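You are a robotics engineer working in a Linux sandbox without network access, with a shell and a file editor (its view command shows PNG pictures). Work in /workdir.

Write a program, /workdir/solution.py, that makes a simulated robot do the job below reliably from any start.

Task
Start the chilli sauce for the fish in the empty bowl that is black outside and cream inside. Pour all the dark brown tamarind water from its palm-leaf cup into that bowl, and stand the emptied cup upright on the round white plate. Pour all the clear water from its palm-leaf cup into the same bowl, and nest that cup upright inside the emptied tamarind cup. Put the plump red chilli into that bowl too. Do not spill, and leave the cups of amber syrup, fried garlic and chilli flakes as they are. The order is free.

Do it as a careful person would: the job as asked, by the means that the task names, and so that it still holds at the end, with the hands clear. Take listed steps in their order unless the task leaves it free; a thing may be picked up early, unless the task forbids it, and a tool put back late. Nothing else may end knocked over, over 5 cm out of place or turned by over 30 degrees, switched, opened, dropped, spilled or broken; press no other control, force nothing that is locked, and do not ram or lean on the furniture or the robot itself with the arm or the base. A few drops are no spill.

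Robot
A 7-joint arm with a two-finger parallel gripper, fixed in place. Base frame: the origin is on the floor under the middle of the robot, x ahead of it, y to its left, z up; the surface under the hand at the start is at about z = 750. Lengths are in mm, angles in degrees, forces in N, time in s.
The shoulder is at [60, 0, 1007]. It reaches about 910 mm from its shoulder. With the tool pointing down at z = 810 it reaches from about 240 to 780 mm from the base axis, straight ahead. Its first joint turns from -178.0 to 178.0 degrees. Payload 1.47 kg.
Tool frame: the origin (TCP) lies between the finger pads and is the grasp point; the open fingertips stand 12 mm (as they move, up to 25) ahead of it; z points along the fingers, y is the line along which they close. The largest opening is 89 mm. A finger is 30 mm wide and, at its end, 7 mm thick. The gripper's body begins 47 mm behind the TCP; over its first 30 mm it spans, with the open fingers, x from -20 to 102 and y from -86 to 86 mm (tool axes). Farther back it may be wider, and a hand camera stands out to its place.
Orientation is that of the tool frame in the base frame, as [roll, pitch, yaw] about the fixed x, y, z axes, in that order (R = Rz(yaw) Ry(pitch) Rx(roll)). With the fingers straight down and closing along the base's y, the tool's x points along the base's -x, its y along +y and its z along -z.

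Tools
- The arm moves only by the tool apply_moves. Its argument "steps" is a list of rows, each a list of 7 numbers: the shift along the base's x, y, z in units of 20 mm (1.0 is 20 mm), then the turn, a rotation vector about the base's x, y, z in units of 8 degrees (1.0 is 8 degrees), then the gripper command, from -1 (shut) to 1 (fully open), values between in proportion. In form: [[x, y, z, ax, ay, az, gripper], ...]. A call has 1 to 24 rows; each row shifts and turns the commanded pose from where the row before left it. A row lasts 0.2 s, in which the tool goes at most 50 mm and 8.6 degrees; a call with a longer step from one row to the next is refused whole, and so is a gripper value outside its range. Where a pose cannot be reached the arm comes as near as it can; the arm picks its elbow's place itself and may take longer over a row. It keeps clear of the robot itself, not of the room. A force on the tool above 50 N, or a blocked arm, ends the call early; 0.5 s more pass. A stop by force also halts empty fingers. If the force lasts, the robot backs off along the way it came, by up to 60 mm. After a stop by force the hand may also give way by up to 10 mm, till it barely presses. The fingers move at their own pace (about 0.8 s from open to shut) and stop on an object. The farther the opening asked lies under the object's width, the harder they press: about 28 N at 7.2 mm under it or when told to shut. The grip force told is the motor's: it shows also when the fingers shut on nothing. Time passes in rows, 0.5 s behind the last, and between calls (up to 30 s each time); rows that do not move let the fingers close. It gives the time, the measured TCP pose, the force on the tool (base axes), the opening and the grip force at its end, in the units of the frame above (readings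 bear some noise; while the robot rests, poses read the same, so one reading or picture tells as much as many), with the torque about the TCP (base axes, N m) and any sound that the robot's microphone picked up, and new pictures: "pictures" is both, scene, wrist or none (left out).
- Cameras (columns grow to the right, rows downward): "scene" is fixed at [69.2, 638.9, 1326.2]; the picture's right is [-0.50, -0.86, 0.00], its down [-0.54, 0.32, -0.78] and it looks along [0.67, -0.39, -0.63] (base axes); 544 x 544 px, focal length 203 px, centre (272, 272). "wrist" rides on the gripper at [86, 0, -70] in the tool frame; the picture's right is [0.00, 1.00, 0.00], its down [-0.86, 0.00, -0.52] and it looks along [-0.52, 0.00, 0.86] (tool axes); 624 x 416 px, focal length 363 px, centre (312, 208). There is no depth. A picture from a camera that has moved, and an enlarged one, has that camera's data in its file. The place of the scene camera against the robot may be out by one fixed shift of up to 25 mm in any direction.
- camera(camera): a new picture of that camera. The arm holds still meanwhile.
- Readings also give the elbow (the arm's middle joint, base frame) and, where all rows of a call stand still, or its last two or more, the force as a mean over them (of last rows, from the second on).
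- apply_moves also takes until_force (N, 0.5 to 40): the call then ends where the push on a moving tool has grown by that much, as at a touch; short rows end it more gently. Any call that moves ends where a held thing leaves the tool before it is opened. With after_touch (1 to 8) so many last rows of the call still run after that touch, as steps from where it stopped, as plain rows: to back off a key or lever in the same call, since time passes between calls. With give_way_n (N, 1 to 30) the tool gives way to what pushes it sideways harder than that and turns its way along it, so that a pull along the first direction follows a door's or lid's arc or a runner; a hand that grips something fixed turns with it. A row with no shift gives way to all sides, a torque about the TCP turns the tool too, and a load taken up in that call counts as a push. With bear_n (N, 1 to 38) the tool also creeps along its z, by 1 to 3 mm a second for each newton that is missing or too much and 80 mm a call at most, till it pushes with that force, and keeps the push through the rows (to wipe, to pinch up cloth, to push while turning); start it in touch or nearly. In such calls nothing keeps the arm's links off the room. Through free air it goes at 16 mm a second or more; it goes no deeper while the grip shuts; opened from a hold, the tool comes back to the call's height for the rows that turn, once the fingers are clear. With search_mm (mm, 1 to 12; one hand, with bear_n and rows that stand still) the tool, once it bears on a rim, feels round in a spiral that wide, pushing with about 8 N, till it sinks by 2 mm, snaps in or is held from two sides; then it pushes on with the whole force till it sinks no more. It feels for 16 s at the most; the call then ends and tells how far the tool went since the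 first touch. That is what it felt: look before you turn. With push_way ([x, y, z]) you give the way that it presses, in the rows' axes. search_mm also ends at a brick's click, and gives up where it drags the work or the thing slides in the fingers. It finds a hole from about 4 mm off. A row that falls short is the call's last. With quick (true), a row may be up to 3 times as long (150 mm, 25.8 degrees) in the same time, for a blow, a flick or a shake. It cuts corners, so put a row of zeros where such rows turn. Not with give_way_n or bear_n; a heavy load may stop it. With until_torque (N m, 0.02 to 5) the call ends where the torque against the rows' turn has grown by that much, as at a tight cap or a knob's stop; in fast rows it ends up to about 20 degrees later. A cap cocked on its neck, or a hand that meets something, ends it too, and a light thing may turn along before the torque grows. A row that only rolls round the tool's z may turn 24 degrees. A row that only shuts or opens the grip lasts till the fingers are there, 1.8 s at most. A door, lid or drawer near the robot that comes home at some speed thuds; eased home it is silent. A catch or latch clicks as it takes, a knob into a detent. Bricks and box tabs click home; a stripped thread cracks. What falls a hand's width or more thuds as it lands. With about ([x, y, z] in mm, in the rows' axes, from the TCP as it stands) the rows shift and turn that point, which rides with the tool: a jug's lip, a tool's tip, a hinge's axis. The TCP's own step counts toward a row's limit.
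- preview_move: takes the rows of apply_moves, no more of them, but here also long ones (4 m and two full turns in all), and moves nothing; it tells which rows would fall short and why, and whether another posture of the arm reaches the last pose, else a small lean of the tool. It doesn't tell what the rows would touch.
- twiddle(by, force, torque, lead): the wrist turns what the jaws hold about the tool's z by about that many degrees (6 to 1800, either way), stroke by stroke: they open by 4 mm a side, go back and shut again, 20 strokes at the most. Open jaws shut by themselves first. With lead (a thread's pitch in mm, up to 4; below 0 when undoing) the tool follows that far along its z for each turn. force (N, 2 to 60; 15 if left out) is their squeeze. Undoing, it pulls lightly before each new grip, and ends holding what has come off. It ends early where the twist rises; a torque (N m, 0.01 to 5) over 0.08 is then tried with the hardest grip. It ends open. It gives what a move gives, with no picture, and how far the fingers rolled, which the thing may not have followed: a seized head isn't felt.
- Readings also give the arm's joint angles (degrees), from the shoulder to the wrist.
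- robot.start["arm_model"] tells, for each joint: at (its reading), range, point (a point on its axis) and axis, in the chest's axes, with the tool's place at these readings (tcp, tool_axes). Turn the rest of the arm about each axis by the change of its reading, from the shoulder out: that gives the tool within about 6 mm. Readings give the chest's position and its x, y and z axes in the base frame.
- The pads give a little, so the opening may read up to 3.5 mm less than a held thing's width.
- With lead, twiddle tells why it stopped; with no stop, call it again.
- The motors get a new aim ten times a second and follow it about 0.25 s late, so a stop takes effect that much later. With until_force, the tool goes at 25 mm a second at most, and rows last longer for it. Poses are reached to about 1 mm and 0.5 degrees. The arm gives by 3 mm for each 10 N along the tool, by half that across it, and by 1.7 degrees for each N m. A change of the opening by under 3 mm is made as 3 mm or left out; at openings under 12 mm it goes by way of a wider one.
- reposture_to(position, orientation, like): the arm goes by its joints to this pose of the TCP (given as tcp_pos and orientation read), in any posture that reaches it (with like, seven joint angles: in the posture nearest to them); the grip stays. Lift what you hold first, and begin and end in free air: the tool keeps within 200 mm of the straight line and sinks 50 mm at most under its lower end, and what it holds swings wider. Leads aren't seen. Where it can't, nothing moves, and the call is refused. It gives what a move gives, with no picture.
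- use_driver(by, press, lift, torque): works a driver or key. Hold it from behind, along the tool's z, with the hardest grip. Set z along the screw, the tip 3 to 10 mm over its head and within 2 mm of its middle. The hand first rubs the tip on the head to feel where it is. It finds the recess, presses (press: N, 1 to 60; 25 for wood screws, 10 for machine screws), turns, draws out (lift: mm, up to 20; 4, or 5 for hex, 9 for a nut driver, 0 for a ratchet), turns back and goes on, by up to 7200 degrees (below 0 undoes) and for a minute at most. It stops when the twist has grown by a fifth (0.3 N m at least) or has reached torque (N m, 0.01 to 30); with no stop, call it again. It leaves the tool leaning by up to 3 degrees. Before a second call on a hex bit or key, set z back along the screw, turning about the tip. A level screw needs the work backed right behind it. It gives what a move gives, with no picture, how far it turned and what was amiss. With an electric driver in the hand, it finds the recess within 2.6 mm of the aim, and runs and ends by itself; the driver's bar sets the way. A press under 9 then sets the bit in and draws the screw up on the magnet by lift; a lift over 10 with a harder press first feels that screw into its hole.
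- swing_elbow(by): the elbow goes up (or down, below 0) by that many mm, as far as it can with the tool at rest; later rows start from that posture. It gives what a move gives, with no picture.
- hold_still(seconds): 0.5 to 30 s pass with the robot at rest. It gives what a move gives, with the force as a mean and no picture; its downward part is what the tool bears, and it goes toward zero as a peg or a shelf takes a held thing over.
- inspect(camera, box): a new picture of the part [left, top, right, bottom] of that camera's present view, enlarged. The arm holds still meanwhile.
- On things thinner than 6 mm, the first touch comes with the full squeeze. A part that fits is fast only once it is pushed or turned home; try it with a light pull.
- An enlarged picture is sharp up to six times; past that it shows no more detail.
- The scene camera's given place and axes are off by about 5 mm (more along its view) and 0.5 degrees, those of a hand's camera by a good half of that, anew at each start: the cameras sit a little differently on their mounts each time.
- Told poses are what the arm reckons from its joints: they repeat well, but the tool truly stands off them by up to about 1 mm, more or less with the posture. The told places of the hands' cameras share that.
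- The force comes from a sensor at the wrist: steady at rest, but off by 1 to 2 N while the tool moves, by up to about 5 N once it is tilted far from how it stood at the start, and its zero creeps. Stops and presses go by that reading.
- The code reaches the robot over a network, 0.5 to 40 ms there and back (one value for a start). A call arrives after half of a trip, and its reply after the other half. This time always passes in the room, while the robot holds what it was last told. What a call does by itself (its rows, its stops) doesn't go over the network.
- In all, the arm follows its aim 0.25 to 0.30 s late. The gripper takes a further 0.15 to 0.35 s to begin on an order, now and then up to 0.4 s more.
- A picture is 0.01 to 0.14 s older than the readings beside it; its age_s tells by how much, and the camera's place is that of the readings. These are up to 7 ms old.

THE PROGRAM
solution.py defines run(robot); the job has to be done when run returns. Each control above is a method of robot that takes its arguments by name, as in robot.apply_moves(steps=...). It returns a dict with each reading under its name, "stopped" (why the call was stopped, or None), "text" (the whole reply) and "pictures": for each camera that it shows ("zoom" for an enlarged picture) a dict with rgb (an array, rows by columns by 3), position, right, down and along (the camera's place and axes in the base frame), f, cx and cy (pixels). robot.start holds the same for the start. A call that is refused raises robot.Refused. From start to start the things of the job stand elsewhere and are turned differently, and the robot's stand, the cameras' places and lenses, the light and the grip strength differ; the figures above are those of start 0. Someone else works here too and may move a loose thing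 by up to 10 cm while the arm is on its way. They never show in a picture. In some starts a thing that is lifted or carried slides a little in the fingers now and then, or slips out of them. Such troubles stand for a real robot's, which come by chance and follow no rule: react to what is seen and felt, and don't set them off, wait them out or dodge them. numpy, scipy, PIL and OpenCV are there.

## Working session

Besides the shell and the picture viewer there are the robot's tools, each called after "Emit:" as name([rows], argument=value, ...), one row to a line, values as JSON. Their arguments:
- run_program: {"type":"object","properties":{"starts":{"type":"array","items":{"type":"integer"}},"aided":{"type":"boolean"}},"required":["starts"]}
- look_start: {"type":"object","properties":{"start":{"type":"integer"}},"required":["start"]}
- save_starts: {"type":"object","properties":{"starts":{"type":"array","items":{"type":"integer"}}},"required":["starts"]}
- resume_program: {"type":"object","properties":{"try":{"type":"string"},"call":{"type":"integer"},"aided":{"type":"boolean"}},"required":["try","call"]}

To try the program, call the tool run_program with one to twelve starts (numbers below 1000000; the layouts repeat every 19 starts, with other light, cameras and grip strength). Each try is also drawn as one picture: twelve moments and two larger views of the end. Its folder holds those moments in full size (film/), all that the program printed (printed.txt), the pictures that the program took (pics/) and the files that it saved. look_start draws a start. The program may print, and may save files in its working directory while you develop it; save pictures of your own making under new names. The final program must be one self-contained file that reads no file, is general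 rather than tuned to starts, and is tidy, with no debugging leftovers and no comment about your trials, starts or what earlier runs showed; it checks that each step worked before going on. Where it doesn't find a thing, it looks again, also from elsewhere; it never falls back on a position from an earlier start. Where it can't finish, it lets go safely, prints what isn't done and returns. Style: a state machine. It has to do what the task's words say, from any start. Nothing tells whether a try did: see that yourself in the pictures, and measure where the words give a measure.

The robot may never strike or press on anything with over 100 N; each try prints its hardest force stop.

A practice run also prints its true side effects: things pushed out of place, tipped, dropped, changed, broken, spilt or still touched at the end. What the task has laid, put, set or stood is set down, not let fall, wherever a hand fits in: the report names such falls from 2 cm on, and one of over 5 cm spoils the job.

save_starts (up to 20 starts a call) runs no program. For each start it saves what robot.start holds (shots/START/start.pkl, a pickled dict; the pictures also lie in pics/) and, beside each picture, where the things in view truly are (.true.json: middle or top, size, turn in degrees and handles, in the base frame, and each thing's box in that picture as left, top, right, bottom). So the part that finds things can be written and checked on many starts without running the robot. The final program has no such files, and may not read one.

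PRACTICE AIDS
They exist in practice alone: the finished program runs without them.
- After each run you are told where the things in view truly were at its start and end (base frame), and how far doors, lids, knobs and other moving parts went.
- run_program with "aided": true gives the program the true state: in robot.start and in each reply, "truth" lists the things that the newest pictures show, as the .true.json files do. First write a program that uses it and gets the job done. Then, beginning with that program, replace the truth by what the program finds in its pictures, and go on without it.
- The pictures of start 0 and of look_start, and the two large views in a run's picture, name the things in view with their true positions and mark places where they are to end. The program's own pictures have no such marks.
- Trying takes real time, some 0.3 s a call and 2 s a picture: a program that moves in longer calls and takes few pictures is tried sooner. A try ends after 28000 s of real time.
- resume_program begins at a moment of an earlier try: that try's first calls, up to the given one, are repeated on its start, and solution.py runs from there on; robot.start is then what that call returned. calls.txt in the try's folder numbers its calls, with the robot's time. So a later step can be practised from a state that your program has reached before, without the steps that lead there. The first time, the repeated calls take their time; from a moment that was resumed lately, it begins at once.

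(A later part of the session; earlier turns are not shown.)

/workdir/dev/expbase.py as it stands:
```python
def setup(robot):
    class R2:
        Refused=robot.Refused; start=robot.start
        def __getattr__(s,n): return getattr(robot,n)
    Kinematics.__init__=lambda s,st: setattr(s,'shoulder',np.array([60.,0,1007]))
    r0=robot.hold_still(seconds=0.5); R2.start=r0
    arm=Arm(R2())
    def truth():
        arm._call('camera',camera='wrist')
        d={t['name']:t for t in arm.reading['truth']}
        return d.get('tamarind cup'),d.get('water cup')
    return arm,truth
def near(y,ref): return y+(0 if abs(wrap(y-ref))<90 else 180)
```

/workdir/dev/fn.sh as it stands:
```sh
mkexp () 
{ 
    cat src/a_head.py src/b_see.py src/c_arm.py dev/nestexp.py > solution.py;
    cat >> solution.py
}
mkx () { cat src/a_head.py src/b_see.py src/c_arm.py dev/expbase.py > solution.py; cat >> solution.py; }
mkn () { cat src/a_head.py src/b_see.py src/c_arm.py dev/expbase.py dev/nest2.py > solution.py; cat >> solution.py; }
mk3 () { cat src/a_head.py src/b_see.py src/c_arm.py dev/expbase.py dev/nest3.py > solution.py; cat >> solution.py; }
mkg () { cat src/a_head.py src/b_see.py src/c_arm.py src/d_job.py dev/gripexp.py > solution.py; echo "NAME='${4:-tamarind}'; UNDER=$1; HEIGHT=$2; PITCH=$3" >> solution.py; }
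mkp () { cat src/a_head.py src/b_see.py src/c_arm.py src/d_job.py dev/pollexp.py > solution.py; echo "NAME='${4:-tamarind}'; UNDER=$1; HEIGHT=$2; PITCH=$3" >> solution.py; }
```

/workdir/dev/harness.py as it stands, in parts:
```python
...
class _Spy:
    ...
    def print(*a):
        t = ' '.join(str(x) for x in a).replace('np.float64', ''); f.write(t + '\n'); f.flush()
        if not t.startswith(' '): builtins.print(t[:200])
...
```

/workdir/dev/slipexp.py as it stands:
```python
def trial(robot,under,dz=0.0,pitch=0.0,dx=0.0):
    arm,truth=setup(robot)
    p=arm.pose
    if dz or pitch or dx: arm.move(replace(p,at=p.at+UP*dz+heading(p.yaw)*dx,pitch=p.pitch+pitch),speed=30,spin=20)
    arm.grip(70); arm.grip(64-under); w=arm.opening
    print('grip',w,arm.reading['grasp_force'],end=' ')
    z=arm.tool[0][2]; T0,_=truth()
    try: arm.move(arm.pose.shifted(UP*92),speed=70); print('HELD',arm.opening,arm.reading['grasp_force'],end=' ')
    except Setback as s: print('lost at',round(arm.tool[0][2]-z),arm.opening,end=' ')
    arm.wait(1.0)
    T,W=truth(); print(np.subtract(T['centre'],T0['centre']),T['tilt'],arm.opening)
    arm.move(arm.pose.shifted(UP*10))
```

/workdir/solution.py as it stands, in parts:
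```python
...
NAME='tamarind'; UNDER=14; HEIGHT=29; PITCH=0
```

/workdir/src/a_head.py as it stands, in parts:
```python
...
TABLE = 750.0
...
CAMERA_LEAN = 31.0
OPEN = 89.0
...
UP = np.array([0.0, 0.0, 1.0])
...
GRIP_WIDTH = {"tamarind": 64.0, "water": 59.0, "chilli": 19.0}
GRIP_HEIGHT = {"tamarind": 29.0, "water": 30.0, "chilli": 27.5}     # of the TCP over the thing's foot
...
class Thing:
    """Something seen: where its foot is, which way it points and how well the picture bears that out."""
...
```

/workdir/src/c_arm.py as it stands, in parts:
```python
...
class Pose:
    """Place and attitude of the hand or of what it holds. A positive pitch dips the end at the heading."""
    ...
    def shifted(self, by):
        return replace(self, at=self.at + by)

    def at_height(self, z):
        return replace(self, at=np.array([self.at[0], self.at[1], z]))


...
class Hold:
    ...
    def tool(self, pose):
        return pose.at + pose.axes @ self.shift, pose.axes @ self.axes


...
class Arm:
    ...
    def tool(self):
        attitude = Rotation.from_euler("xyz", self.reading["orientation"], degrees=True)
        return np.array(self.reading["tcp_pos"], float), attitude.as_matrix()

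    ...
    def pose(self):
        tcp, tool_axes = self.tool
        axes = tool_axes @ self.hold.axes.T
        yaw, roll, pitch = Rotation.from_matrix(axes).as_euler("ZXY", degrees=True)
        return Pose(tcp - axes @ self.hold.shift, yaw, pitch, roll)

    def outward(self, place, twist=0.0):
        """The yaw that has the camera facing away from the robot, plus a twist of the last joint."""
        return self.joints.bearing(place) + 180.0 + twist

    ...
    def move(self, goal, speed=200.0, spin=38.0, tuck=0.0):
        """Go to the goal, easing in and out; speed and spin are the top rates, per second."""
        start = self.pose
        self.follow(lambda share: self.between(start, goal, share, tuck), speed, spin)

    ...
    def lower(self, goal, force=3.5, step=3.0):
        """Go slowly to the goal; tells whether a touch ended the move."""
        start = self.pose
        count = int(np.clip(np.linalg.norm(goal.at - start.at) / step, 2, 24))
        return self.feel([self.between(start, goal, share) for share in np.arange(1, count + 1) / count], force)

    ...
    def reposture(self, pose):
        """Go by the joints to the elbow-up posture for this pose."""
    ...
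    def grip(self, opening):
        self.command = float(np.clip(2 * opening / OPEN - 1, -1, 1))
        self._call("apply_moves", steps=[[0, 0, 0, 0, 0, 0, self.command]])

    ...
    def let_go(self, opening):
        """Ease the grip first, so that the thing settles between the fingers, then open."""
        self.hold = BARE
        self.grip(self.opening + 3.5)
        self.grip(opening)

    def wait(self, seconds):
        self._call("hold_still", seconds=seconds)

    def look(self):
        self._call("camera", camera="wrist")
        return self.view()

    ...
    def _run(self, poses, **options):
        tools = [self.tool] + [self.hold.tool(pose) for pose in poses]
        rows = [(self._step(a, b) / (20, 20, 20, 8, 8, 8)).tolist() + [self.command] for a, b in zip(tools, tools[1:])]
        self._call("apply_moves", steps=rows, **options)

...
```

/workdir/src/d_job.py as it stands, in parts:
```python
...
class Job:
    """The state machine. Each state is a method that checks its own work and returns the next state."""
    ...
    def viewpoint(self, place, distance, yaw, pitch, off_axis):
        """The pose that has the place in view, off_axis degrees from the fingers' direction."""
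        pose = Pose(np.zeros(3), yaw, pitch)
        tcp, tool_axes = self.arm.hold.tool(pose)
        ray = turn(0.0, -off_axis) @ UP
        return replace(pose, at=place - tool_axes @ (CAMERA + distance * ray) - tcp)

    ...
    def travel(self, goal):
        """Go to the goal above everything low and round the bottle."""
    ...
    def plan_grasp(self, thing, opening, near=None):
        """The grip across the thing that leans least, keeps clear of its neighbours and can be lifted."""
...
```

Emit:
run_program(starts=[210,302,305], aided=true)

```text
start 210: the program ran to its end; ended at 41 s after 621 calls; force stops 0; side effects: none; picture: runs/044_start210/film.png
truly, at the start (base frame, mm): tamarind cup middle [620.0, 214.0, 772.0], turned 5.0 degrees; cereal bowl middle [321.0, -62.0, 784.0], turned -139.0 degrees; side plate middle [405.0, 219.0, 760.0], turned 116.0 degrees; water cup middle [542.0, 16.0, 774.0], turned 175.0 degrees; plump red chilli middle [592.0, -196.0, 759.0], turned -4.0 degrees
truly, at the end (base frame, mm): tamarind cup middle [620.0, 214.0, 772.0], turned 5.0 degrees; cereal bowl middle [321.0, -62.0, 784.0], turned -139.0 degrees; water cup middle [542.0, 16.0, 774.0], turned 175.0 degrees; plump red chilli middle [592.0, -196.0, 759.0], turned -4.0 degrees; palm syrup cup middle [662.0, -46.0, 770.0], turned -110.0 degrees
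grip 64.0 23N tilt 0 |

start 302: the program ran to its end; ended at 24 s after 17 calls; force stops 0; side effects: tamarind cup tipped; spilled 38 ml or g; something was spilt; picture: runs/044_start302/film.png
truly, at the start (base frame, mm): tamarind cup middle [575.0, 254.0, 772.0], turned -170.0 degrees; cereal bowl middle [441.0, -83.0, 784.0], turned 102.0 degrees; side plate middle [396.0, 482.0, 760.0], turned -112.0 degrees; water cup middle [621.0, 146.0, 774.0], turned 172.0 degrees; plump red chilli middle [278.0, -183.0, 759.0], turned -49.0 degrees; cap middle [637.0, 521.0, 1034.0], turned -90.0 degrees
truly, at the end (base frame, mm): tamarind cup middle [556.0, 250.0, 777.0], turned -161.0 degrees; cereal bowl middle [441.0, -83.0, 784.0], turned 102.0 degrees; side plate middle [396.0, 482.0, 760.0], turned -112.0 degrees; water cup middle [621.0, 146.0, 774.0], turned 172.0 degrees; plump red chilli middle [278.0, -183.0, 759.0], turned -49.0 degrees; palm syrup cup middle [662.0, -46.0, 770.0], turned -110.0 degrees
grip 64.0 28N tilt 0 | LOST at 82

start 305: the program ran to its end; ended at 40 s after 621 calls; force stops 0; side effects: none; picture: runs/044_start305/film.png
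truly, at the start (base frame, mm): tamarind cup middle [620.0, 214.0, 772.0], turned 5.0 degrees; cereal bowl middle [321.0, -62.0, 784.0], turned -139.0 degrees; side plate middle [405.0, 219.0, 760.0], turned 116.0 degrees; water cup middle [542.0, 16.0, 774.0], turned 175.0 degrees; plump red chilli middle [592.0, -196.0, 759.0], turned -4.0 degrees
truly, at the end (base frame, mm): tamarind cup middle [619.0, 215.0, 772.0], turned 5.0 degrees; cereal bowl middle [321.0, -62.0, 784.0], turned -139.0 degrees; side plate middle [405.0, 219.0, 760.0], turned 116.0 degrees; water cup middle [542.0, 16.0, 774.0], turned 175.0 degrees; plump red chilli middle [592.0, -196.0, 759.0], turned -4.0 degrees; palm syrup cup middle [662.0, -46.0, 770.0], turned -110.0 degrees
grip 64.1 28N tilt 0 |
```

```bash
cd /workdir && for r in runs/044_*; do echo == $r; head -50 $r/poll.txt; done
```

```text
== runs/044_start210
lifted 19.8 [620.8 213.2 871. ] 64.0
0 ([620.0, 214.0, 864.0], 5.0, 0, [104.0, 64.0, 44.0])
35 ([620.0, 214.0, 863.0], 5.0, 0, [104.0, 64.0, 44.0])
162 ([620.0, 214.0, 864.0], 5.0, 0, [104.0, 64.0, 44.0])
171 ([620.0, 214.0, 863.0], 5.0, 0, [104.0, 64.0, 44.0])
end 27.4 64.0
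== runs/044_start302
== runs/044_start305
lifted 17.7 [620.  214.1 870.3] 64.1
0 ([619.0, 215.0, 863.0], 5.0, 0, [104.0, 64.0, 44.0])
end 27.4 64.1
```

```bash
cd /workdir && python3 - <<'EOF'
s=open('dev/slipexp.py').read()
s=s.replace("    arm.move(arm.pose.shifted(UP*10))\n","    if arm.reading['grasp_force']>2: arm.lower(arm.pose.at_height(z-2),force=2.5); arm.grip(OPEN)\n    arm.move(arm.pose.at_height(900)); arm.move(Pose(np.array([300.,-250,900]),arm.outward([300,-250]))); arm.look()\n")
open('dev/slipexp.py','w').write(s)
EOF
. dev/fn.sh; (cat dev/slipexp.py; echo "def run(robot): trial(robot,14,dz=-6)") | mkx
```

```text
(no output)
```

Emit:
resume_program(try="038_start302", call=42, aided=true)

```text
start 302: the program ran to its end; ended at 90 s after 13 calls; force stops 0; side effects: none; picture: runs/045_start302/film.png
truly, at the start (base frame, mm): tamarind cup middle [575.0, 254.0, 772.0], turned -170.0 degrees; cereal bowl middle [441.0, -83.0, 784.0], turned 102.0 degrees; side plate middle [396.0, 482.0, 760.0], turned -112.0 degrees; water cup middle [621.0, 146.0, 774.0], turned 172.0 degrees; plump red chilli middle [278.0, -183.0, 759.0], turned -49.0 degrees; cap middle [637.0, 521.0, 1034.0], turned -90.0 degrees
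truly, at the end (base frame, mm): tamarind cup middle [576.0, 253.0, 772.0], turned -170.0 degrees; cereal bowl middle [441.0, -83.0, 784.0], turned 102.0 degrees; side plate middle [396.0, 482.0, 760.0], turned -112.0 degrees; water cup middle [621.0, 146.0, 774.0], turned 172.0 degrees; plump red chilli middle [444.0, -88.0, 770.0], turned -7.0 degrees; palm syrup cup middle [662.0, -46.0, 770.0], turned -110.0 degrees
grip 64.0 27.8 HELD 64.0 27.8 [-1.  0. 91.] 0 64.0
```

Emit:
resume_program(try="038_start304", call=42, aided=true)

```text
start 304: the program ran to its end; ended at 93 s after 13 calls; force stops 0; side effects: none; picture: runs/046_start304/film.png
truly, at the start (base frame, mm): tamarind cup middle [606.0, 247.0, 772.0], turned -175.0 degrees; cereal bowl middle [331.0, 125.0, 784.0], turned 173.0 degrees; side plate middle [304.0, 355.0, 760.0], turned 108.0 degrees; water cup middle [625.0, 127.0, 774.0], turned -103.0 degrees; plump red chilli middle [558.0, -192.0, 759.0], turned -154.0 degrees; cap middle [637.0, 521.0, 1034.0], turned -90.0 degrees
truly, at the end (base frame, mm): tamarind cup middle [606.0, 247.0, 772.0], turned -175.0 degrees; cereal bowl middle [329.0, 125.0, 784.0], turned 173.0 degrees; side plate middle [304.0, 355.0, 760.0], turned 108.0 degrees; water cup middle [625.0, 127.0, 774.0], turned -103.0 degrees; plump red chilli middle [316.0, 123.0, 772.0], turned -159.0 degrees; palm syrup cup middle [662.0, -46.0, 770.0], turned -110.0 degrees
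grip 64.0 27.6 HELD 64.0 28.0 [-1.  1. 91.] 0 64.0
```

Emit:
resume_program(try="038_start305", call=42, aided=true)

```text
start 305: the program ran to its end; ended at 91 s after 13 calls; force stops 0; side effects: none; picture: runs/047_start305/film.png
truly, at the start (base frame, mm): tamarind cup middle [620.0, 214.0, 772.0], turned 5.0 degrees; cereal bowl middle [321.0, -62.0, 784.0], turned -139.0 degrees; side plate middle [405.0, 219.0, 760.0], turned 116.0 degrees; water cup middle [542.0, 16.0, 774.0], turned 175.0 degrees; plump red chilli middle [592.0, -196.0, 759.0], turned -4.0 degrees
truly, at the end (base frame, mm): tamarind cup middle [620.0, 213.0, 772.0], turned 6.0 degrees; cereal bowl middle [321.0, -62.0, 784.0], turned -139.0 degrees; side plate middle [405.0, 219.0, 760.0], turned 116.0 degrees; water cup middle [542.0, 16.0, 774.0], turned 175.0 degrees; plump red chilli middle [322.0, -64.0, 770.0], turned -9.0 degrees; palm syrup cup middle [662.0, -46.0, 770.0], turned -110.0 degrees
grip 64.1 28.1 HELD 64.1 28.1 [-1.  0. 91.] 0 64.1
```

Emit:
resume_program(try="025_start204", call=42, aided=true)

```text
start 204: the program ran to its end; ended at 81 s after 11 calls; force stops 0; side effects: spilled 6 ml or g; something was spilt; picture: runs/048_start204/film.png
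truly, at the start (base frame, mm): tamarind cup middle [597.0, 355.0, 772.0], turned 175.0 degrees; cereal bowl middle [378.0, 112.0, 784.0], turned -16.0 degrees; side plate middle [376.0, 445.0, 760.0], turned -143.0 degrees; water cup middle [573.0, 226.0, 774.0], turned -66.0 degrees; plump red chilli middle [590.0, -156.0, 759.0], turned 123.0 degrees
truly, at the end (base frame, mm): tamarind cup middle [595.0, 340.0, 772.0], turned 169.0 degrees; cereal bowl middle [375.0, 111.0, 784.0], turned -18.0 degrees; side plate middle [376.0, 445.0, 760.0], turned -143.0 degrees; water cup middle [573.0, 226.0, 774.0], turned -66.0 degrees; plump red chilli middle [362.0, 110.0, 772.0], turned -167.0 degrees; checked towel middle [721.0, -298.0, 762.0], its own corners [[635.0, -237.0, 753.0], [632.0, -249.0, 759.0], [626.0, -252.0, 764.0], [645.0, -236.0, 769.0]], 28% lying open
grip 63.5 27.8 lost at 71 50.2 [ -2. -14.   0.] 0 50.2
```

```bash
cd /workdir && for r in 038_start302 040_start302 045_start302 038_start304 041_start304 046_start304 038_start305 042_start305 047_start305 025_start204 033_start204 034_start204 048_start204; do echo "$r: $(awk '$1>=42 && $1<=50 {printf "%s %s %s; ", $1,$2,substr($4,1,3)}' runs/$r/calls.txt)"; done
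```

```text
038_start302: 42 67.6 app; 43 69.0 app; 44 70.3 app; 45 70.3 cam; 46 73.1 app; 47 74.3 app; 48 75.6 app; 49 77.0 app; 50 79.9 app; 
040_start302: 42 67.6 app; 43 68.6 hol; 44 70.0 app; 45 71.1 app; 46 71.1 cam; 47 73.7 app; 48 75.2 hol; 49 75.2 cam; 50 76.5 app; 
045_start302: 42 67.6 app; 43 68.6 hol; 44 70.2 app; 45 71.5 app; 46 72.8 app; 47 72.8 cam; 48 75.4 app; 49 76.9 hol; 50 76.9 cam; 
038_start304: 42 71.1 app; 43 72.5 app; 44 74.0 app; 45 74.0 cam; 46 76.0 app; 47 77.3 app; 48 78.5 app; 49 80.1 app; 50 82.7 app; 
041_start304: 42 71.1 app; 43 72.1 hol; 44 73.5 app; 45 74.8 app; 46 74.8 cam; 47 77.4 app; 48 78.9 hol; 49 78.9 cam; 50 80.3 app; 
046_start304: 42 71.1 app; 43 72.1 hol; 44 73.7 app; 45 74.8 app; 46 76.4 app; 47 76.4 cam; 48 78.9 app; 49 80.4 hol; 50 80.4 cam; 
038_start305: 42 68.8 app; 43 70.1 app; 44 71.5 app; 45 71.5 cam; 46 73.2 app; 47 74.4 app; 48 75.6 app; 49 77.2 app; 50 80.3 app; 
042_start305: 42 68.8 app; 43 69.8 hol; 44 71.1 app; 45 72.2 app; 46 72.2 cam; 47 73.8 app; 48 75.3 hol; 49 75.3 cam; 50 76.6 app; 
047_start305: 42 68.8 app; 43 69.8 hol; 44 71.3 app; 45 72.7 app; 46 74.0 app; 47 74.0 cam; 48 76.5 app; 49 78.1 hol; 50 78.1 cam; 
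025_start204: 42 66.0 app; 43 67.4 app; 44 68.8 app; 45 68.8 cam; 46 70.8 app; 47 72.1 app; 48 73.4 app; 49 74.8 app; 50 77.6 app; 
033_start204: 42 66.0 app; 43 67.4 app; 44 68.8 app; 45 68.8 cam; 46 69.8 hol; 47 70.6 app; 48 71.4 app; 49 72.2 app; 50 72.9 app; 
034_start204: 42 66.0 app; 43 67.4 app; 44 68.4 hol; 45 69.8 app; 46 71.8 app; 47 71.8 cam; 48 73.2 app; 
048_start204: 42 66.0 app; 43 67.0 hol; 44 68.6 app; 45 70.0 app; 46 71.2 app; 47 71.2 cam; 48 73.0 app; 49 74.5 hol; 50 74.6 cam; 
```

```bash
cd /workdir && . dev/fn.sh; (cat dev/slipexp.py; echo "def run(robot): robot.hold_still(seconds=0.5); trial(robot,14,dz=-0.01)") | mkx
```

```text
(no output)
```

Emit:
resume_program(try="038_start302", call=42, aided=true)

```text
start 302: the program ran to its end; ended at 91 s after 14 calls; force stops 0; side effects: none; picture: runs/049_start302/film.png
truly, at the start (base frame, mm): tamarind cup middle [575.0, 254.0, 772.0], turned -170.0 degrees; cereal bowl middle [441.0, -83.0, 784.0], turned 102.0 degrees; side plate middle [396.0, 482.0, 760.0], turned -112.0 degrees; water cup middle [621.0, 146.0, 774.0], turned 172.0 degrees; plump red chilli middle [278.0, -183.0, 759.0], turned -49.0 degrees; cap middle [637.0, 521.0, 1034.0], turned -90.0 degrees
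truly, at the end (base frame, mm): tamarind cup middle [576.0, 253.0, 772.0], turned -170.0 degrees; cereal bowl middle [441.0, -83.0, 784.0], turned 102.0 degrees; side plate middle [396.0, 482.0, 760.0], turned -112.0 degrees; water cup middle [621.0, 146.0, 774.0], turned 172.0 degrees; plump red chilli middle [444.0, -88.0, 770.0], turned -7.0 degrees; palm syrup cup middle [662.0, -46.0, 770.0], turned -110.0 degrees
grip 64.0 27.9 HELD 64.0 28.0 [-1.  0. 92.] 0 64.0
```

Emit:
resume_program(try="038_start304", call=42, aided=true)

```text
start 304: the program ran to its end; ended at 94 s after 14 calls; force stops 0; side effects: none; picture: runs/050_start304/film.png
truly, at the start (base frame, mm): tamarind cup middle [606.0, 247.0, 772.0], turned -175.0 degrees; cereal bowl middle [331.0, 125.0, 784.0], turned 173.0 degrees; side plate middle [304.0, 355.0, 760.0], turned 108.0 degrees; water cup middle [625.0, 127.0, 774.0], turned -103.0 degrees; plump red chilli middle [558.0, -192.0, 759.0], turned -154.0 degrees; cap middle [637.0, 521.0, 1034.0], turned -90.0 degrees
truly, at the end (base frame, mm): tamarind cup middle [606.0, 247.0, 772.0], turned -175.0 degrees; cereal bowl middle [329.0, 125.0, 784.0], turned 173.0 degrees; side plate middle [304.0, 355.0, 760.0], turned 108.0 degrees; water cup middle [625.0, 127.0, 774.0], turned -103.0 degrees; plump red chilli middle [316.0, 123.0, 772.0], turned -159.0 degrees; palm syrup cup middle [662.0, -46.0, 770.0], turned -110.0 degrees
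grip 64.0 28.1 HELD 64.0 27.8 [-1.  1. 92.] 0 64.0
```

Emit:
resume_program(try="038_start305", call=42, aided=true)

```text
start 305: the program ran to its end; ended at 92 s after 14 calls; force stops 0; side effects: none; picture: runs/051_start305/film.png
truly, at the start (base frame, mm): tamarind cup middle [620.0, 214.0, 772.0], turned 5.0 degrees; cereal bowl middle [321.0, -62.0, 784.0], turned -139.0 degrees; side plate middle [405.0, 219.0, 760.0], turned 116.0 degrees; water cup middle [542.0, 16.0, 774.0], turned 175.0 degrees; plump red chilli middle [592.0, -196.0, 759.0], turned -4.0 degrees
truly, at the end (base frame, mm): tamarind cup middle [620.0, 214.0, 772.0], turned 5.0 degrees; cereal bowl middle [321.0, -62.0, 784.0], turned -139.0 degrees; side plate middle [405.0, 219.0, 760.0], turned 116.0 degrees; water cup middle [542.0, 16.0, 774.0], turned 175.0 degrees; plump red chilli middle [322.0, -64.0, 770.0], turned -9.0 degrees; palm syrup cup middle [662.0, -46.0, 770.0], turned -110.0 degrees
grip 64.1 28.2 HELD 64.1 27.5 [ 0. -1. 91.] 0 64.1
```

```bash
cd /workdir && cat > dev/cycexp.py <<'EOF'

def run(robot):
    np.set_printoptions(suppress=True, precision=1)
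    job=Job(robot); arm=job.arm; rng=np.random.default_rng(1)
    def tr():
        arm.look(); return [t for t in arm.reading['truth'] if t['name']==NAME+' cup'][0]
    arm.grip(OPEN)
    arm.reposture(job.viewpoint(np.array([520.,250,TABLE]),520.0,180.0,CAMERA_LEAN,CAMERA_LEAN))
    GRIP_HEIGHT[NAME]=HEIGHT; W=GRIP_WIDTH[NAME]; out=[]
    for k in range(CYCLES):
        T=tr()
        if T['tilt']>10: break
        thing=Thing(NAME,np.array([*T['centre'][:2],TABLE])+np.r_[rng.normal(0,1,2),0],T['yaw']+rng.normal(0,1.5))
        grasp=job.plan_grasp(thing,OPEN); job.travel(grasp.shifted(UP*36)) if k==0 else arm.move(grasp.shifted(UP*36))
        arm.lower(grasp,step=4.0)
        arm.grip(W+6); arm.grip(W-UNDER); w=arm.opening; z=arm.tool[0][2]; z0=T['centre'][2]
        try:
            arm.move(arm.pose.shifted(UP*92),speed=70); arm.wait(0.5); T=tr()
            out.append('%.1f/%d/%d'%(arm.opening,round(arm.tool[0][2]-z-T['centre'][2]+z0),T['tilt']))
            arm.move(arm.pose.at_height(z+15),speed=70)
            arm.lower(arm.pose.at_height(z-2),force=2.5); arm.let_go(OPEN)
        except Setback as s:
            out.append('LOST@%.0f'%(arm.tool[0][2]-z)); arm.move(arm.pose.at_height(880)); arm.grip(OPEN)
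        arm.move(arm.pose.at_height(z+50))
    print(' '.join(out))
    arm.move(arm.pose.at_height(900)); arm.move(Pose(np.array([300.,-250,900]),arm.outward([300,-250]))); arm.look()
EOF
cat >> dev/fn.sh <<'EOF'
mkc () { cat src/a_head.py src/b_see.py src/c_arm.py src/d_job.py dev/cycexp.py > solution.py; echo "NAME='${4:-tamarind}'; UNDER=$1; HEIGHT=$2; CYCLES=$3" >> solution.py; }
EOF
. dev/fn.sh; mkc 14 29 12
```

```text
(no output)
```

Emit:
run_program(starts=[17,1,302,305,204,304], aided=true)

```text
start 17: the program ran to its end; ended at 186 s after 129 calls; force stops 0; side effects: tamarind cup tipped; spilled 38 ml or g; something was spilt; picture: runs/052_start17/film.png
truly, at the start (base frame, mm): tamarind cup middle [575.0, 254.0, 772.0], turned -170.0 degrees; cereal bowl middle [441.0, -83.0, 784.0], turned 102.0 degrees; side plate middle [396.0, 482.0, 760.0], turned -112.0 degrees; water cup middle [621.0, 146.0, 774.0], turned 172.0 degrees; plump red chilli middle [278.0, -183.0, 759.0], turned -49.0 degrees
truly, at the end (base frame, mm): tamarind cup middle [581.0, 192.0, 777.0], turned -174.0 degrees; cereal bowl middle [441.0, -83.0, 784.0], turned 102.0 degrees; side plate middle [396.0, 482.0, 760.0], turned -112.0 degrees; water cup middle [620.0, 141.0, 774.0], turned -173.0 degrees; plump red chilli middle [278.0, -183.0, 759.0], turned -49.0 degrees; palm syrup cup middle [662.0, -46.0, 770.0], turned -110.0 degrees
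64.1/0/0 64.1/0/0 64.1/0/0 64.1/0/0 64.1/0/0 64.1/0/3 LOST@47 64.1/1/0 64.1/0/0 LOST@92

start 1: the program ran to its end; ended at 235 s after 162 calls; force stops 0; side effects: none; picture: runs/052_start1/film.png
truly, at the start (base frame, mm): tamarind cup middle [620.0, 214.0, 772.0], turned 5.0 degrees; cereal bowl middle [321.0, -62.0, 784.0], turned -139.0 degrees; side plate middle [405.0, 219.0, 760.0], turned 116.0 degrees; water cup middle [542.0, 16.0, 774.0], turned 175.0 degrees; plump red chilli middle [592.0, -196.0, 759.0], turned -3.0 degrees; cap middle [637.0, 521.0, 1034.0], turned -90.0 degrees; fish sauce bottle middle [637.0, 521.0, 895.0], turned -90.0 degrees; garlic cup middle [625.0, 370.0, 770.0], turned 28.0 degrees
truly, at the end (base frame, mm): tamarind cup middle [622.0, 214.0, 772.0], turned 5.0 degrees; cereal bowl middle [321.0, -62.0, 784.0], turned -139.0 degrees; side plate middle [405.0, 219.0, 760.0], turned 116.0 degrees; water cup middle [542.0, 16.0, 774.0], turned 175.0 degrees; plump red chilli middle [592.0, -196.0, 759.0], turned -3.0 degrees; palm syrup cup middle [662.0, -46.0, 770.0], turned -110.0 degrees
64.0/0/0 64.0/0/0 64.0/0/0 64.0/-1/0 64.0/1/0 64.0/0/0 64.0/0/0 64.0/0/0 64.0/0/0 64.0/0/0 64.0/-1/0 64.0/0/0

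start 302: the program ran to its end; ended at 224 s after 162 calls; force stops 0; side effects: none; picture: runs/052_start302/film.png
truly, at the start (base frame, mm): tamarind cup middle [575.0, 254.0, 772.0], turned -170.0 degrees; cereal bowl middle [441.0, -83.0, 784.0], turned 102.0 degrees; side plate middle [396.0, 482.0, 760.0], turned -112.0 degrees; water cup middle [621.0, 146.0, 774.0], turned 172.0 degrees; plump red chilli middle [278.0, -183.0, 759.0], turned -49.0 degrees; cap middle [637.0, 521.0, 1034.0], turned -90.0 degrees
truly, at the end (base frame, mm): tamarind cup middle [577.0, 255.0, 772.0], turned -172.0 degrees; cereal bowl middle [441.0, -83.0, 784.0], turned 102.0 degrees; side plate middle [396.0, 482.0, 760.0], turned -112.0 degrees; water cup middle [621.0, 146.0, 774.0], turned 172.0 degrees; plump red chilli middle [278.0, -183.0, 759.0], turned -49.0 degrees; palm syrup cup middle [662.0, -46.0, 770.0], turned -110.0 degrees
64.0/0/0 64.0/0/0 64.0/0/0 64.0/0/0 63.6/-1/4 64.0/0/0 63.6/0/4 64.0/0/1 64.0/0/0 63.6/-1/4 64.0/1/0 64.0/1/0

start 305: the program ran to its end; ended at 63 s after 45 calls; force stops 0; side effects: tamarind cup tipped; spilled 38 ml or g; something was spilt; picture: runs/052_start305/film.png
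truly, at the start (base frame, mm): tamarind cup middle [620.0, 214.0, 772.0], turned 5.0 degrees; cereal bowl middle [321.0, -62.0, 784.0], turned -139.0 degrees; side plate middle [405.0, 219.0, 760.0], turned 116.0 degrees; water cup middle [542.0, 16.0, 774.0], turned 175.0 degrees; plump red chilli middle [592.0, -196.0, 759.0], turned -4.0 degrees
truly, at the end (base frame, mm): tamarind cup middle [637.0, 212.0, 767.0], turned -22.0 degrees; cereal bowl middle [321.0, -62.0, 784.0], turned -139.0 degrees; side plate middle [405.0, 219.0, 760.0], turned 116.0 degrees; water cup middle [542.0, 16.0, 774.0], turned 175.0 degrees; plump red chilli middle [592.0, -196.0, 759.0], turned -4.0 degrees; palm syrup cup middle [662.0, -46.0, 770.0], turned -110.0 degrees
64.1/10/2 64.1/0/0 64.1/14/3 LOST@41

start 204: the program ran to its end; ended at 229 s after 158 calls; force stops 0; side effects: spilled 8 ml or g; something was spilt; picture: runs/052_start204/film.png
truly, at the start (base frame, mm): tamarind cup middle [597.0, 355.0, 772.0], turned 175.0 degrees; cereal bowl middle [378.0, 112.0, 784.0], turned -16.0 degrees; side plate middle [376.0, 445.0, 760.0], turned -143.0 degrees; water cup middle [573.0, 226.0, 774.0], turned -66.0 degrees; plump red chilli middle [590.0, -156.0, 759.0], turned 123.0 degrees
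truly, at the end (base frame, mm): tamarind cup middle [600.0, 376.0, 772.0], turned 175.0 degrees; cereal bowl middle [378.0, 112.0, 784.0], turned -16.0 degrees; side plate middle [376.0, 445.0, 760.0], turned -143.0 degrees; water cup middle [573.0, 226.0, 774.0], turned -66.0 degrees; plump red chilli middle [590.0, -156.0, 759.0], turned 123.0 degrees; checked towel middle [721.0, -298.0, 762.0], its own corners [[635.0, -237.0, 753.0], [632.0, -249.0, 759.0], [626.0, -252.0, 764.0], [645.0, -236.0, 769.0]], 28% lying open
63.5/0/5 63.8/0/0 63.8/0/0 63.8/0/0 63.8/0/0 63.8/0/0 63.8/0/0 LOST@84 63.8/0/0 63.8/0/0 63.8/0/0 63.8/0/0

start 304: the program ran to its end; ended at 221 s after 158 calls; force stops 0; side effects: spilled 8 ml or g; something was spilt; picture: runs/052_start304/film.png
truly, at the start (base frame, mm): tamarind cup middle [606.0, 247.0, 772.0], turned -175.0 degrees; cereal bowl middle [331.0, 125.0, 784.0], turned 173.0 degrees; side plate middle [304.0, 355.0, 760.0], turned 108.0 degrees; water cup middle [625.0, 127.0, 774.0], turned -103.0 degrees; plump red chilli middle [558.0, -192.0, 759.0], turned -154.0 degrees; cap middle [637.0, 521.0, 1034.0], turned -90.0 degrees
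truly, at the end (base frame, mm): tamarind cup middle [604.0, 272.0, 772.0], turned -178.0 degrees; cereal bowl middle [331.0, 125.0, 784.0], turned 173.0 degrees; side plate middle [304.0, 355.0, 760.0], turned 108.0 degrees; water cup middle [625.0, 127.0, 774.0], turned -103.0 degrees; plump red chilli middle [558.0, -192.0, 759.0], turned -154.0 degrees; palm syrup cup middle [662.0, -46.0, 770.0], turned -110.0 degrees
64.0/0/0 LOST@79 64.0/1/0 64.0/0/0 64.0/0/0 64.0/0/0 64.0/0/0 64.0/0/0 64.0/0/0 64.0/0/0 64.0/0/0 64.0/1/0
```

```bash
cd /workdir; . dev/fn.sh; mkc 14 29 20
```

```text
(no output)
```

Emit:
run_program(starts=[300,303,308,309,311], aided=true)

```text
start 300: the program ran to its end; ended at 370 s after 267 calls; force stops 0; side effects: none; picture: runs/053_start300/film.png
truly, at the start (base frame, mm): tamarind cup middle [633.0, 312.0, 772.0], turned -104.0 degrees; cereal bowl middle [479.0, 3.0, 784.0], turned 106.0 degrees; side plate middle [311.0, 399.0, 760.0], turned 117.0 degrees; water cup middle [496.0, 272.0, 774.0], turned -84.0 degrees; plump red chilli middle [314.0, -289.0, 759.0], turned -107.0 degrees
truly, at the end (base frame, mm): tamarind cup middle [641.0, 311.0, 772.0], turned -104.0 degrees; cereal bowl middle [479.0, 3.0, 784.0], turned 106.0 degrees; water cup middle [496.0, 272.0, 774.0], turned -84.0 degrees; plump red chilli middle [314.0, -289.0, 759.0], turned -107.0 degrees
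64.1/0/0 64.1/0/0 64.1/0/0 64.1/0/0 64.1/0/0 64.1/0/0 64.1/0/0 64.1/1/0 64.1/0/0 64.1/0/0 64.1/0/0 64.1/0/0 64.1/0/0 64.1/0/0 64.1/0/0 64.1/0/0 64.1/0/0 64.1/0/0 64.1/0/0 64.1/0/0

start 303: the program ran to its end; ended at 388 s after 263 calls; force stops 0; side effects: spilled 6 ml or g; something was spilt; picture: runs/053_start303/film.png
truly, at the start (base frame, mm): tamarind cup middle [501.0, 391.0, 772.0], turned 87.0 degrees; cereal bowl middle [366.0, 140.0, 784.0], turned -21.0 degrees; side plate middle [317.0, 390.0, 760.0], turned -117.0 degrees; water cup middle [593.0, 201.0, 774.0], turned -35.0 degrees; plump red chilli middle [393.0, -260.0, 759.0], turned -113.0 degrees
truly, at the end (base frame, mm): tamarind cup middle [511.0, 393.0, 772.0], turned 87.0 degrees; cereal bowl middle [366.0, 140.0, 784.0], turned -21.0 degrees; side plate middle [331.0, 319.0, 760.0], turned -118.0 degrees; water cup middle [593.0, 201.0, 774.0], turned -35.0 degrees; plump red chilli middle [393.0, -260.0, 759.0], turned -113.0 degrees; checked towel middle [721.0, -299.0, 762.0], its own corners [[635.0, -237.0, 753.0], [632.0, -249.0, 759.0], [626.0, -253.0, 764.0], [645.0, -236.0, 769.0]], 28% lying open
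64.0/-1/0 64.0/0/0 64.0/0/0 64.0/0/0 64.0/0/0 64.0/0/0 64.0/0/0 63.6/-1/5 64.0/0/0 64.0/0/0 64.0/0/0 64.0/-1/0 64.0/-1/0 64.0/0/0 64.0/0/0 64.0/0/0 64.0/1/1 LOST@73 63.6/-1/4 64.0/0/0

start 308: the program ran to its end; ended at 385 s after 267 calls; force stops 0; side effects: none; picture: runs/053_start308/film.png
truly, at the start (base frame, mm): tamarind cup middle [581.0, 262.0, 772.0], turned -65.0 degrees; cereal bowl middle [333.0, 56.0, 784.0], turned -70.0 degrees; side plate middle [391.0, 520.0, 760.0], turned 52.0 degrees; water cup middle [607.0, 150.0, 774.0], turned 6.0 degrees; plump red chilli middle [543.0, 34.0, 759.0], turned -108.0 degrees
truly, at the end (base frame, mm): tamarind cup middle [575.0, 258.0, 772.0], turned -65.0 degrees; cereal bowl middle [333.0, 56.0, 784.0], turned -70.0 degrees; side plate middle [391.0, 520.0, 760.0], turned 52.0 degrees; water cup middle [607.0, 150.0, 774.0], turned 6.0 degrees; plump red chilli middle [543.0, 34.0, 759.0], turned -108.0 degrees
64.0/0/0 64.0/0/0 64.0/0/0 64.0/0/0 64.0/0/0 64.0/0/0 64.0/0/0 64.0/1/1 64.0/0/0 64.0/0/0 64.0/0/0 64.0/0/0 64.0/0/0 64.0/0/0 64.0/0/0 64.0/0/0 64.0/0/0 64.0/0/0 64.0/1/0 64.0/0/0

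start 309: the program ran to its end; ended at 370 s after 267 calls; force stops 0; side effects: none; picture: runs/053_start309/film.png
truly, at the start (base frame, mm): tamarind cup middle [621.0, 347.0, 772.0], turned -72.0 degrees; cereal bowl middle [424.0, 76.0, 784.0], turned -5.0 degrees; side plate middle [383.0, 495.0, 760.0], turned -116.0 degrees; water cup middle [615.0, 221.0, 774.0], turned -169.0 degrees; plump red chilli middle [278.0, 29.0, 759.0], turned 169.0 degrees
truly, at the end (base frame, mm): tamarind cup middle [630.0, 350.0, 772.0], turned -74.0 degrees; cereal bowl middle [424.0, 76.0, 784.0], turned -5.0 degrees; side plate middle [383.0, 495.0, 760.0], turned -116.0 degrees; water cup middle [615.0, 221.0, 774.0], turned -169.0 degrees; plump red chilli middle [278.0, 29.0, 759.0], turned 169.0 degrees; checked towel middle [721.0, -299.0, 762.0], its own corners [[635.0, -237.0, 753.0], [632.0, -249.0, 759.0], [626.0, -253.0, 764.0], [645.0, -236.0, 769.0]], 28% lying open
63.9/0/0 63.6/0/5 63.9/0/0 63.9/0/0 63.9/5/3 63.9/0/0 63.9/0/0 63.9/-1/0 63.6/0/4 63.9/0/0 63.9/1/0 63.9/5/2 63.9/0/0 63.9/0/0 63.9/-1/2 63.9/0/0 63.9/0/0 63.9/1/0 63.9/1/0 63.9/0/0

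start 311: the program ran to its end; ended at 376 s after 267 calls; force stops 0; side effects: none; picture: runs/053_start311/film.png
truly, at the start (base frame, mm): tamarind cup middle [466.0, 355.0, 772.0], turned -86.0 degrees; cereal bowl middle [457.0, 150.0, 784.0], turned -71.0 degrees; side plate middle [408.0, 607.0, 760.0], turned -106.0 degrees; water cup middle [618.0, 197.0, 774.0], turned -122.0 degrees; plump red chilli middle [561.0, -148.0, 759.0], turned -118.0 degrees
truly, at the end (base frame, mm): tamarind cup middle [482.0, 356.0, 772.0], turned -85.0 degrees; cereal bowl middle [457.0, 150.0, 784.0], turned -71.0 degrees; side plate middle [408.0, 607.0, 760.0], turned -106.0 degrees; water cup middle [618.0, 197.0, 774.0], turned -122.0 degrees; plump red chilli middle [561.0, -148.0, 759.0], turned -118.0 degrees; checked towel middle [721.0, -298.0, 762.0], its own corners [[635.0, -237.0, 753.0], [632.0, -249.0, 759.0], [626.0, -252.0, 764.0], [645.0, -236.0, 769.0]], 28% lying open
64.0/0/0 64.0/0/0 64.0/0/0 64.0/1/0 64.0/-1/0 64.0/0/0 64.0/0/0 63.6/-1/5 64.0/0/0 64.0/0/0 64.0/6/2 63.6/0/5 64.0/0/0 64.0/7/2 64.0/0/0 63.6/-1/5 64.0/0/1 64.0/0/0 63.6/0/5 64.0/0/0
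```

```bash
cd /workdir; . dev/fn.sh; mkc 14 30 20 water
```

```text
(no output)
```

Emit:
run_program(starts=[17,305,204,304], aided=true)

```text
start 17: the program ran to its end; ended at 381 s after 266 calls; force stops 0; side effects: none; picture: runs/054_start17/film.png
truly, at the start (base frame, mm): tamarind cup middle [575.0, 254.0, 772.0], turned -170.0 degrees; cereal bowl middle [441.0, -83.0, 784.0], turned 102.0 degrees; side plate middle [396.0, 482.0, 760.0], turned -112.0 degrees; water cup middle [621.0, 146.0, 774.0], turned 172.0 degrees; plump red chilli middle [278.0, -183.0, 759.0], turned -49.0 degrees
truly, at the end (base frame, mm): tamarind cup middle [575.0, 254.0, 772.0], turned -170.0 degrees; cereal bowl middle [441.0, -83.0, 784.0], turned 102.0 degrees; side plate middle [396.0, 482.0, 760.0], turned -112.0 degrees; water cup middle [622.0, 147.0, 774.0], turned 168.0 degrees; plump red chilli middle [278.0, -183.0, 759.0], turned -49.0 degrees; palm syrup cup middle [662.0, -46.0, 770.0], turned -110.0 degrees
58.3/2/6 58.9/0/0 58.9/0/0 58.3/-2/4 58.9/0/0 58.9/0/0 58.9/-1/0 58.9/-1/0 58.9/3/4 58.9/0/0 58.9/0/0 58.9/0/0 58.9/0/0 58.9/0/0 58.9/0/0 58.3/-1/5 58.9/0/0 58.9/0/0 58.9/0/0 58.9/0/0

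start 305: the program ran to its end; ended at 367 s after 266 calls; force stops 0; side effects: none; picture: runs/054_start305/film.png
truly, at the start (base frame, mm): tamarind cup middle [620.0, 214.0, 772.0], turned 5.0 degrees; cereal bowl middle [321.0, -62.0, 784.0], turned -139.0 degrees; side plate middle [405.0, 219.0, 760.0], turned 116.0 degrees; water cup middle [542.0, 16.0, 774.0], turned 175.0 degrees; plump red chilli middle [592.0, -196.0, 759.0], turned -4.0 degrees
truly, at the end (base frame, mm): tamarind cup middle [620.0, 214.0, 772.0], turned 5.0 degrees; cereal bowl middle [321.0, -62.0, 784.0], turned -139.0 degrees; side plate middle [405.0, 219.0, 760.0], turned 116.0 degrees; water cup middle [546.0, 36.0, 774.0], turned 173.0 degrees; plump red chilli middle [592.0, -196.0, 759.0], turned -4.0 degrees; palm syrup cup middle [662.0, -46.0, 770.0], turned -110.0 degrees
58.3/-2/4 58.9/0/0 58.9/-1/0 58.9/0/0 58.9/-1/0 58.9/0/0 58.9/0/0 58.9/0/0 58.9/0/0 58.9/0/1 58.9/0/0 58.9/-1/0 58.9/0/0 58.9/0/0 58.9/0/0 58.9/0/0 58.9/0/0 58.9/0/1 58.9/-1/0 58.9/5/2

start 204: the program ran to its end; ended at 402 s after 270 calls; force stops 0; side effects: none; picture: runs/054_start204/film.png
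truly, at the start (base frame, mm): tamarind cup middle [597.0, 355.0, 772.0], turned 175.0 degrees; cereal bowl middle [378.0, 112.0, 784.0], turned -16.0 degrees; side plate middle [376.0, 445.0, 760.0], turned -143.0 degrees; water cup middle [573.0, 226.0, 774.0], turned -66.0 degrees; plump red chilli middle [590.0, -156.0, 759.0], turned 123.0 degrees
truly, at the end (base frame, mm): tamarind cup middle [597.0, 355.0, 772.0], turned 175.0 degrees; cereal bowl middle [378.0, 112.0, 784.0], turned -16.0 degrees; side plate middle [376.0, 445.0, 760.0], turned -143.0 degrees; water cup middle [568.0, 221.0, 774.0], turned -63.0 degrees; plump red chilli middle [590.0, -156.0, 759.0], turned 123.0 degrees; checked towel middle [721.0, -298.0, 762.0], its own corners [[635.0, -237.0, 753.0], [632.0, -249.0, 759.0], [626.0, -252.0, 764.0], [645.0, -236.0, 769.0]], 28% lying open
58.9/0/0 58.9/1/0 58.9/0/0 58.9/0/0 58.9/-1/0 58.9/0/0 58.9/1/0 58.9/0/0 58.9/0/0 58.9/0/0 58.5/-2/6 58.9/0/0 58.9/4/2 58.9/0/0 58.5/0/6 58.9/0/0 58.9/0/0 58.9/0/0 58.9/0/0 58.5/0/5

start 304: the program ran to its end; ended at 369 s after 266 calls; force stops 0; side effects: none; picture: runs/054_start304/film.png
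truly, at the start (base frame, mm): tamarind cup middle [606.0, 247.0, 772.0], turned -175.0 degrees; cereal bowl middle [331.0, 125.0, 784.0], turned 173.0 degrees; side plate middle [304.0, 355.0, 760.0], turned 108.0 degrees; water cup middle [625.0, 127.0, 774.0], turned -103.0 degrees; plump red chilli middle [558.0, -192.0, 759.0], turned -154.0 degrees; cap middle [637.0, 521.0, 1034.0], turned -90.0 degrees
truly, at the end (base frame, mm): tamarind cup middle [606.0, 247.0, 772.0], turned -175.0 degrees; cereal bowl middle [331.0, 125.0, 784.0], turned 173.0 degrees; side plate middle [304.0, 355.0, 760.0], turned 108.0 degrees; water cup middle [626.0, 125.0, 774.0], turned -105.0 degrees; plump red chilli middle [558.0, -192.0, 759.0], turned -154.0 degrees; palm syrup cup middle [662.0, -46.0, 770.0], turned -110.0 degrees
58.8/0/0 58.8/0/0 58.8/-1/0 58.8/-1/0 58.8/0/0 58.8/0/0 58.8/0/0 58.8/0/0 58.8/8/4 58.8/0/1 58.4/-1/4 58.8/0/0 58.8/0/0 58.8/0/0 58.8/-1/0 58.8/0/0 58.8/0/0 58.4/-1/5 58.8/12/6 58.4/0/6
```

```bash
cd /workdir; python3 - <<'EOF'
s=open('dev/cycexp.py').read()
a=s.index("            arm.move(arm.pose.shifted(UP*92)"); b=s.index("            arm.lower(arm.pose.at_height(z-2)")
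s=s[:a]+'''            p=arm.pose; T=tr(); arm._run([p.shifted(UP*h) for h in (14,30)]); last=None; seq=[]
            for j in range(110):
                r=robot.preview_move(steps=[[0,0,0.1,0,0,0,0]])
                T=[t for t in r['truth'] if t['name']==NAME+' cup'][0]; now=(T['centre'],T['yaw'],T['tilt'])
                if now!=last: seq.append((j,*T['centre'],T['yaw'],T['tilt']))
                last=now; time.sleep(0.008)
            t0=arm.reading['clock']; arm.wait(0.5)
            print(k,round(arm.reading['clock']-t0-1,1),arm.opening,seq,file=f,flush=True)
            out.append('%.1f/%d/%d'%(arm.opening,round(arm.tool[0][2]-z-T['centre'][2]+z0),T['tilt']))
'''+s[b:]
s=s.replace("    arm.grip(OPEN)\n    arm.rep","    import time; f=open('poll.txt','w')\n    arm.grip(OPEN)\n    arm.rep").replace("arm.move(arm.pose.at_height(z+50))","arm.move(arm.pose.at_height(z+36))")
open('dev/cyc2.py','w').write(s)
EOF
cat src/a_head.py src/b_see.py src/c_arm.py src/d_job.py dev/cyc2.py > solution.py; echo "NAME='tamarind'; UNDER=14; HEIGHT=29; CYCLES=22" >> solution.py
```

```text
(no output)
```

Emit:
run_program(starts=[17,305,204,304], aided=true)

```text
start 17: the program ran to its end; ended at 449 s after 2690 calls; force stops 0; side effects: none; picture: runs/055_start17/film.png
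truly, at the start (base frame, mm): tamarind cup middle [575.0, 254.0, 772.0], turned -170.0 degrees; cereal bowl middle [441.0, -83.0, 784.0], turned 102.0 degrees; side plate middle [396.0, 482.0, 760.0], turned -112.0 degrees; water cup middle [621.0, 146.0, 774.0], turned 172.0 degrees; plump red chilli middle [278.0, -183.0, 759.0], turned -49.0 degrees
truly, at the end (base frame, mm): tamarind cup middle [580.0, 239.0, 772.0], turned -176.0 degrees; cereal bowl middle [441.0, -83.0, 784.0], turned 102.0 degrees; side plate middle [396.0, 482.0, 760.0], turned -112.0 degrees; water cup middle [621.0, 146.0, 774.0], turned 172.0 degrees; plump red chilli middle [278.0, -183.0, 759.0], turned -49.0 degrees; palm syrup cup middle [662.0, -46.0, 770.0], turned -110.0 degrees
64.1/0/0 64.1/0/0 64.1/0/0 64.1/0/0 64.1/0/0 64.1/0/0 64.1/0/0 64.1/0/0 49.6/30/0 64.1/13/4 64.1/0/0 64.1/0/0 64.1/0/0 64.1/0/0 64.1/1/0 64.1/0/0 64.1/0/0 64.1/0/0 64.1/0/0 64.1/0/0 64.1/0/0 64.1/0/0

start 305: the program ran to its end; ended at 365 s after 2690 calls; force stops 0; side effects: spilled 3 ml or g; something was spilt; picture: runs/055_start305/film.png
truly, at the start (base frame, mm): tamarind cup middle [620.0, 214.0, 772.0], turned 5.0 degrees; cereal bowl middle [321.0, -62.0, 784.0], turned -139.0 degrees; side plate middle [405.0, 219.0, 760.0], turned 116.0 degrees; water cup middle [542.0, 16.0, 774.0], turned 175.0 degrees; plump red chilli middle [592.0, -196.0, 759.0], turned -4.0 degrees
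truly, at the end (base frame, mm): tamarind cup middle [622.0, 228.0, 772.0], turned 5.0 degrees; cereal bowl middle [321.0, -62.0, 784.0], turned -139.0 degrees; side plate middle [405.0, 219.0, 760.0], turned 116.0 degrees; water cup middle [542.0, 16.0, 774.0], turned 175.0 degrees; plump red chilli middle [592.0, -196.0, 759.0], turned -4.0 degrees; palm syrup cup middle [662.0, -46.0, 770.0], turned -110.0 degrees
64.1/0/0 64.1/0/0 64.1/1/0 49.7/30/0 64.1/0/0 64.1/0/0 64.1/1/0 64.1/1/0 64.1/0/0 64.1/0/0 64.1/-1/0 64.1/0/0 64.1/0/0 64.1/5/2 64.1/1/0 64.1/0/0 64.1/-1/0 64.1/0/0 64.1/0/0 64.1/0/0 64.1/0/0 64.1/2/3

start 204: the program ran to its end; ended at 424 s after 2690 calls; force stops 0; side effects: something was spilt; picture: runs/055_start204/film.png
truly, at the start (base frame, mm): tamarind cup middle [597.0, 355.0, 772.0], turned 175.0 degrees; cereal bowl middle [378.0, 112.0, 784.0], turned -16.0 degrees; side plate middle [376.0, 445.0, 760.0], turned -143.0 degrees; water cup middle [573.0, 226.0, 774.0], turned -66.0 degrees; plump red chilli middle [590.0, -156.0, 759.0], turned 123.0 degrees
truly, at the end (base frame, mm): tamarind cup middle [599.0, 380.0, 772.0], turned 175.0 degrees; cereal bowl middle [378.0, 112.0, 784.0], turned -16.0 degrees; side plate middle [376.0, 445.0, 760.0], turned -143.0 degrees; water cup middle [573.0, 226.0, 774.0], turned -66.0 degrees; plump red chilli middle [590.0, -156.0, 759.0], turned 123.0 degrees; checked towel middle [721.0, -298.0, 762.0], its own corners [[635.0, -237.0, 753.0], [632.0, -249.0, 759.0], [626.0, -252.0, 764.0], [645.0, -236.0, 769.0]], 28% lying open
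63.8/-1/0 63.8/0/0 63.8/0/0 63.8/0/0 49.8/26/16 63.8/0/0 63.8/0/0 63.8/0/0 63.8/0/0 63.8/1/0 63.8/0/0 63.8/0/0 63.8/0/0 63.8/0/0 63.8/0/0 63.8/0/0 63.8/0/0 63.8/0/0 63.8/0/0 63.8/0/0 63.8/0/0 63.5/13/7

start 304: the program ran to its end; ended at 376 s after 2690 calls; force stops 0; side effects: none; picture: runs/055_start304/film.png
truly, at the start (base frame, mm): tamarind cup middle [606.0, 247.0, 772.0], turned -175.0 degrees; cereal bowl middle [331.0, 125.0, 784.0], turned 173.0 degrees; side plate middle [304.0, 355.0, 760.0], turned 108.0 degrees; water cup middle [625.0, 127.0, 774.0], turned -103.0 degrees; plump red chilli middle [558.0, -192.0, 759.0], turned -154.0 degrees; cap middle [637.0, 521.0, 1034.0], turned -90.0 degrees
truly, at the end (base frame, mm): tamarind cup middle [610.0, 245.0, 772.0], turned -174.0 degrees; cereal bowl middle [331.0, 125.0, 784.0], turned 173.0 degrees; side plate middle [304.0, 355.0, 760.0], turned 108.0 degrees; water cup middle [625.0, 127.0, 774.0], turned -103.0 degrees; plump red chilli middle [558.0, -192.0, 759.0], turned -154.0 degrees; palm syrup cup middle [662.0, -46.0, 770.0], turned -110.0 degrees
64.0/0/0 64.0/0/0 64.0/0/0 64.0/0/0 63.6/0/5 64.0/0/0 64.0/0/0 64.0/0/0 64.0/0/0 64.0/0/0 64.0/0/0 64.0/0/0 63.6/0/6 64.0/0/0 64.0/12/6 64.0/0/0 64.0/0/0 64.0/0/0 64.0/0/0 64.0/0/0 64.0/1/0 64.0/0/0
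```

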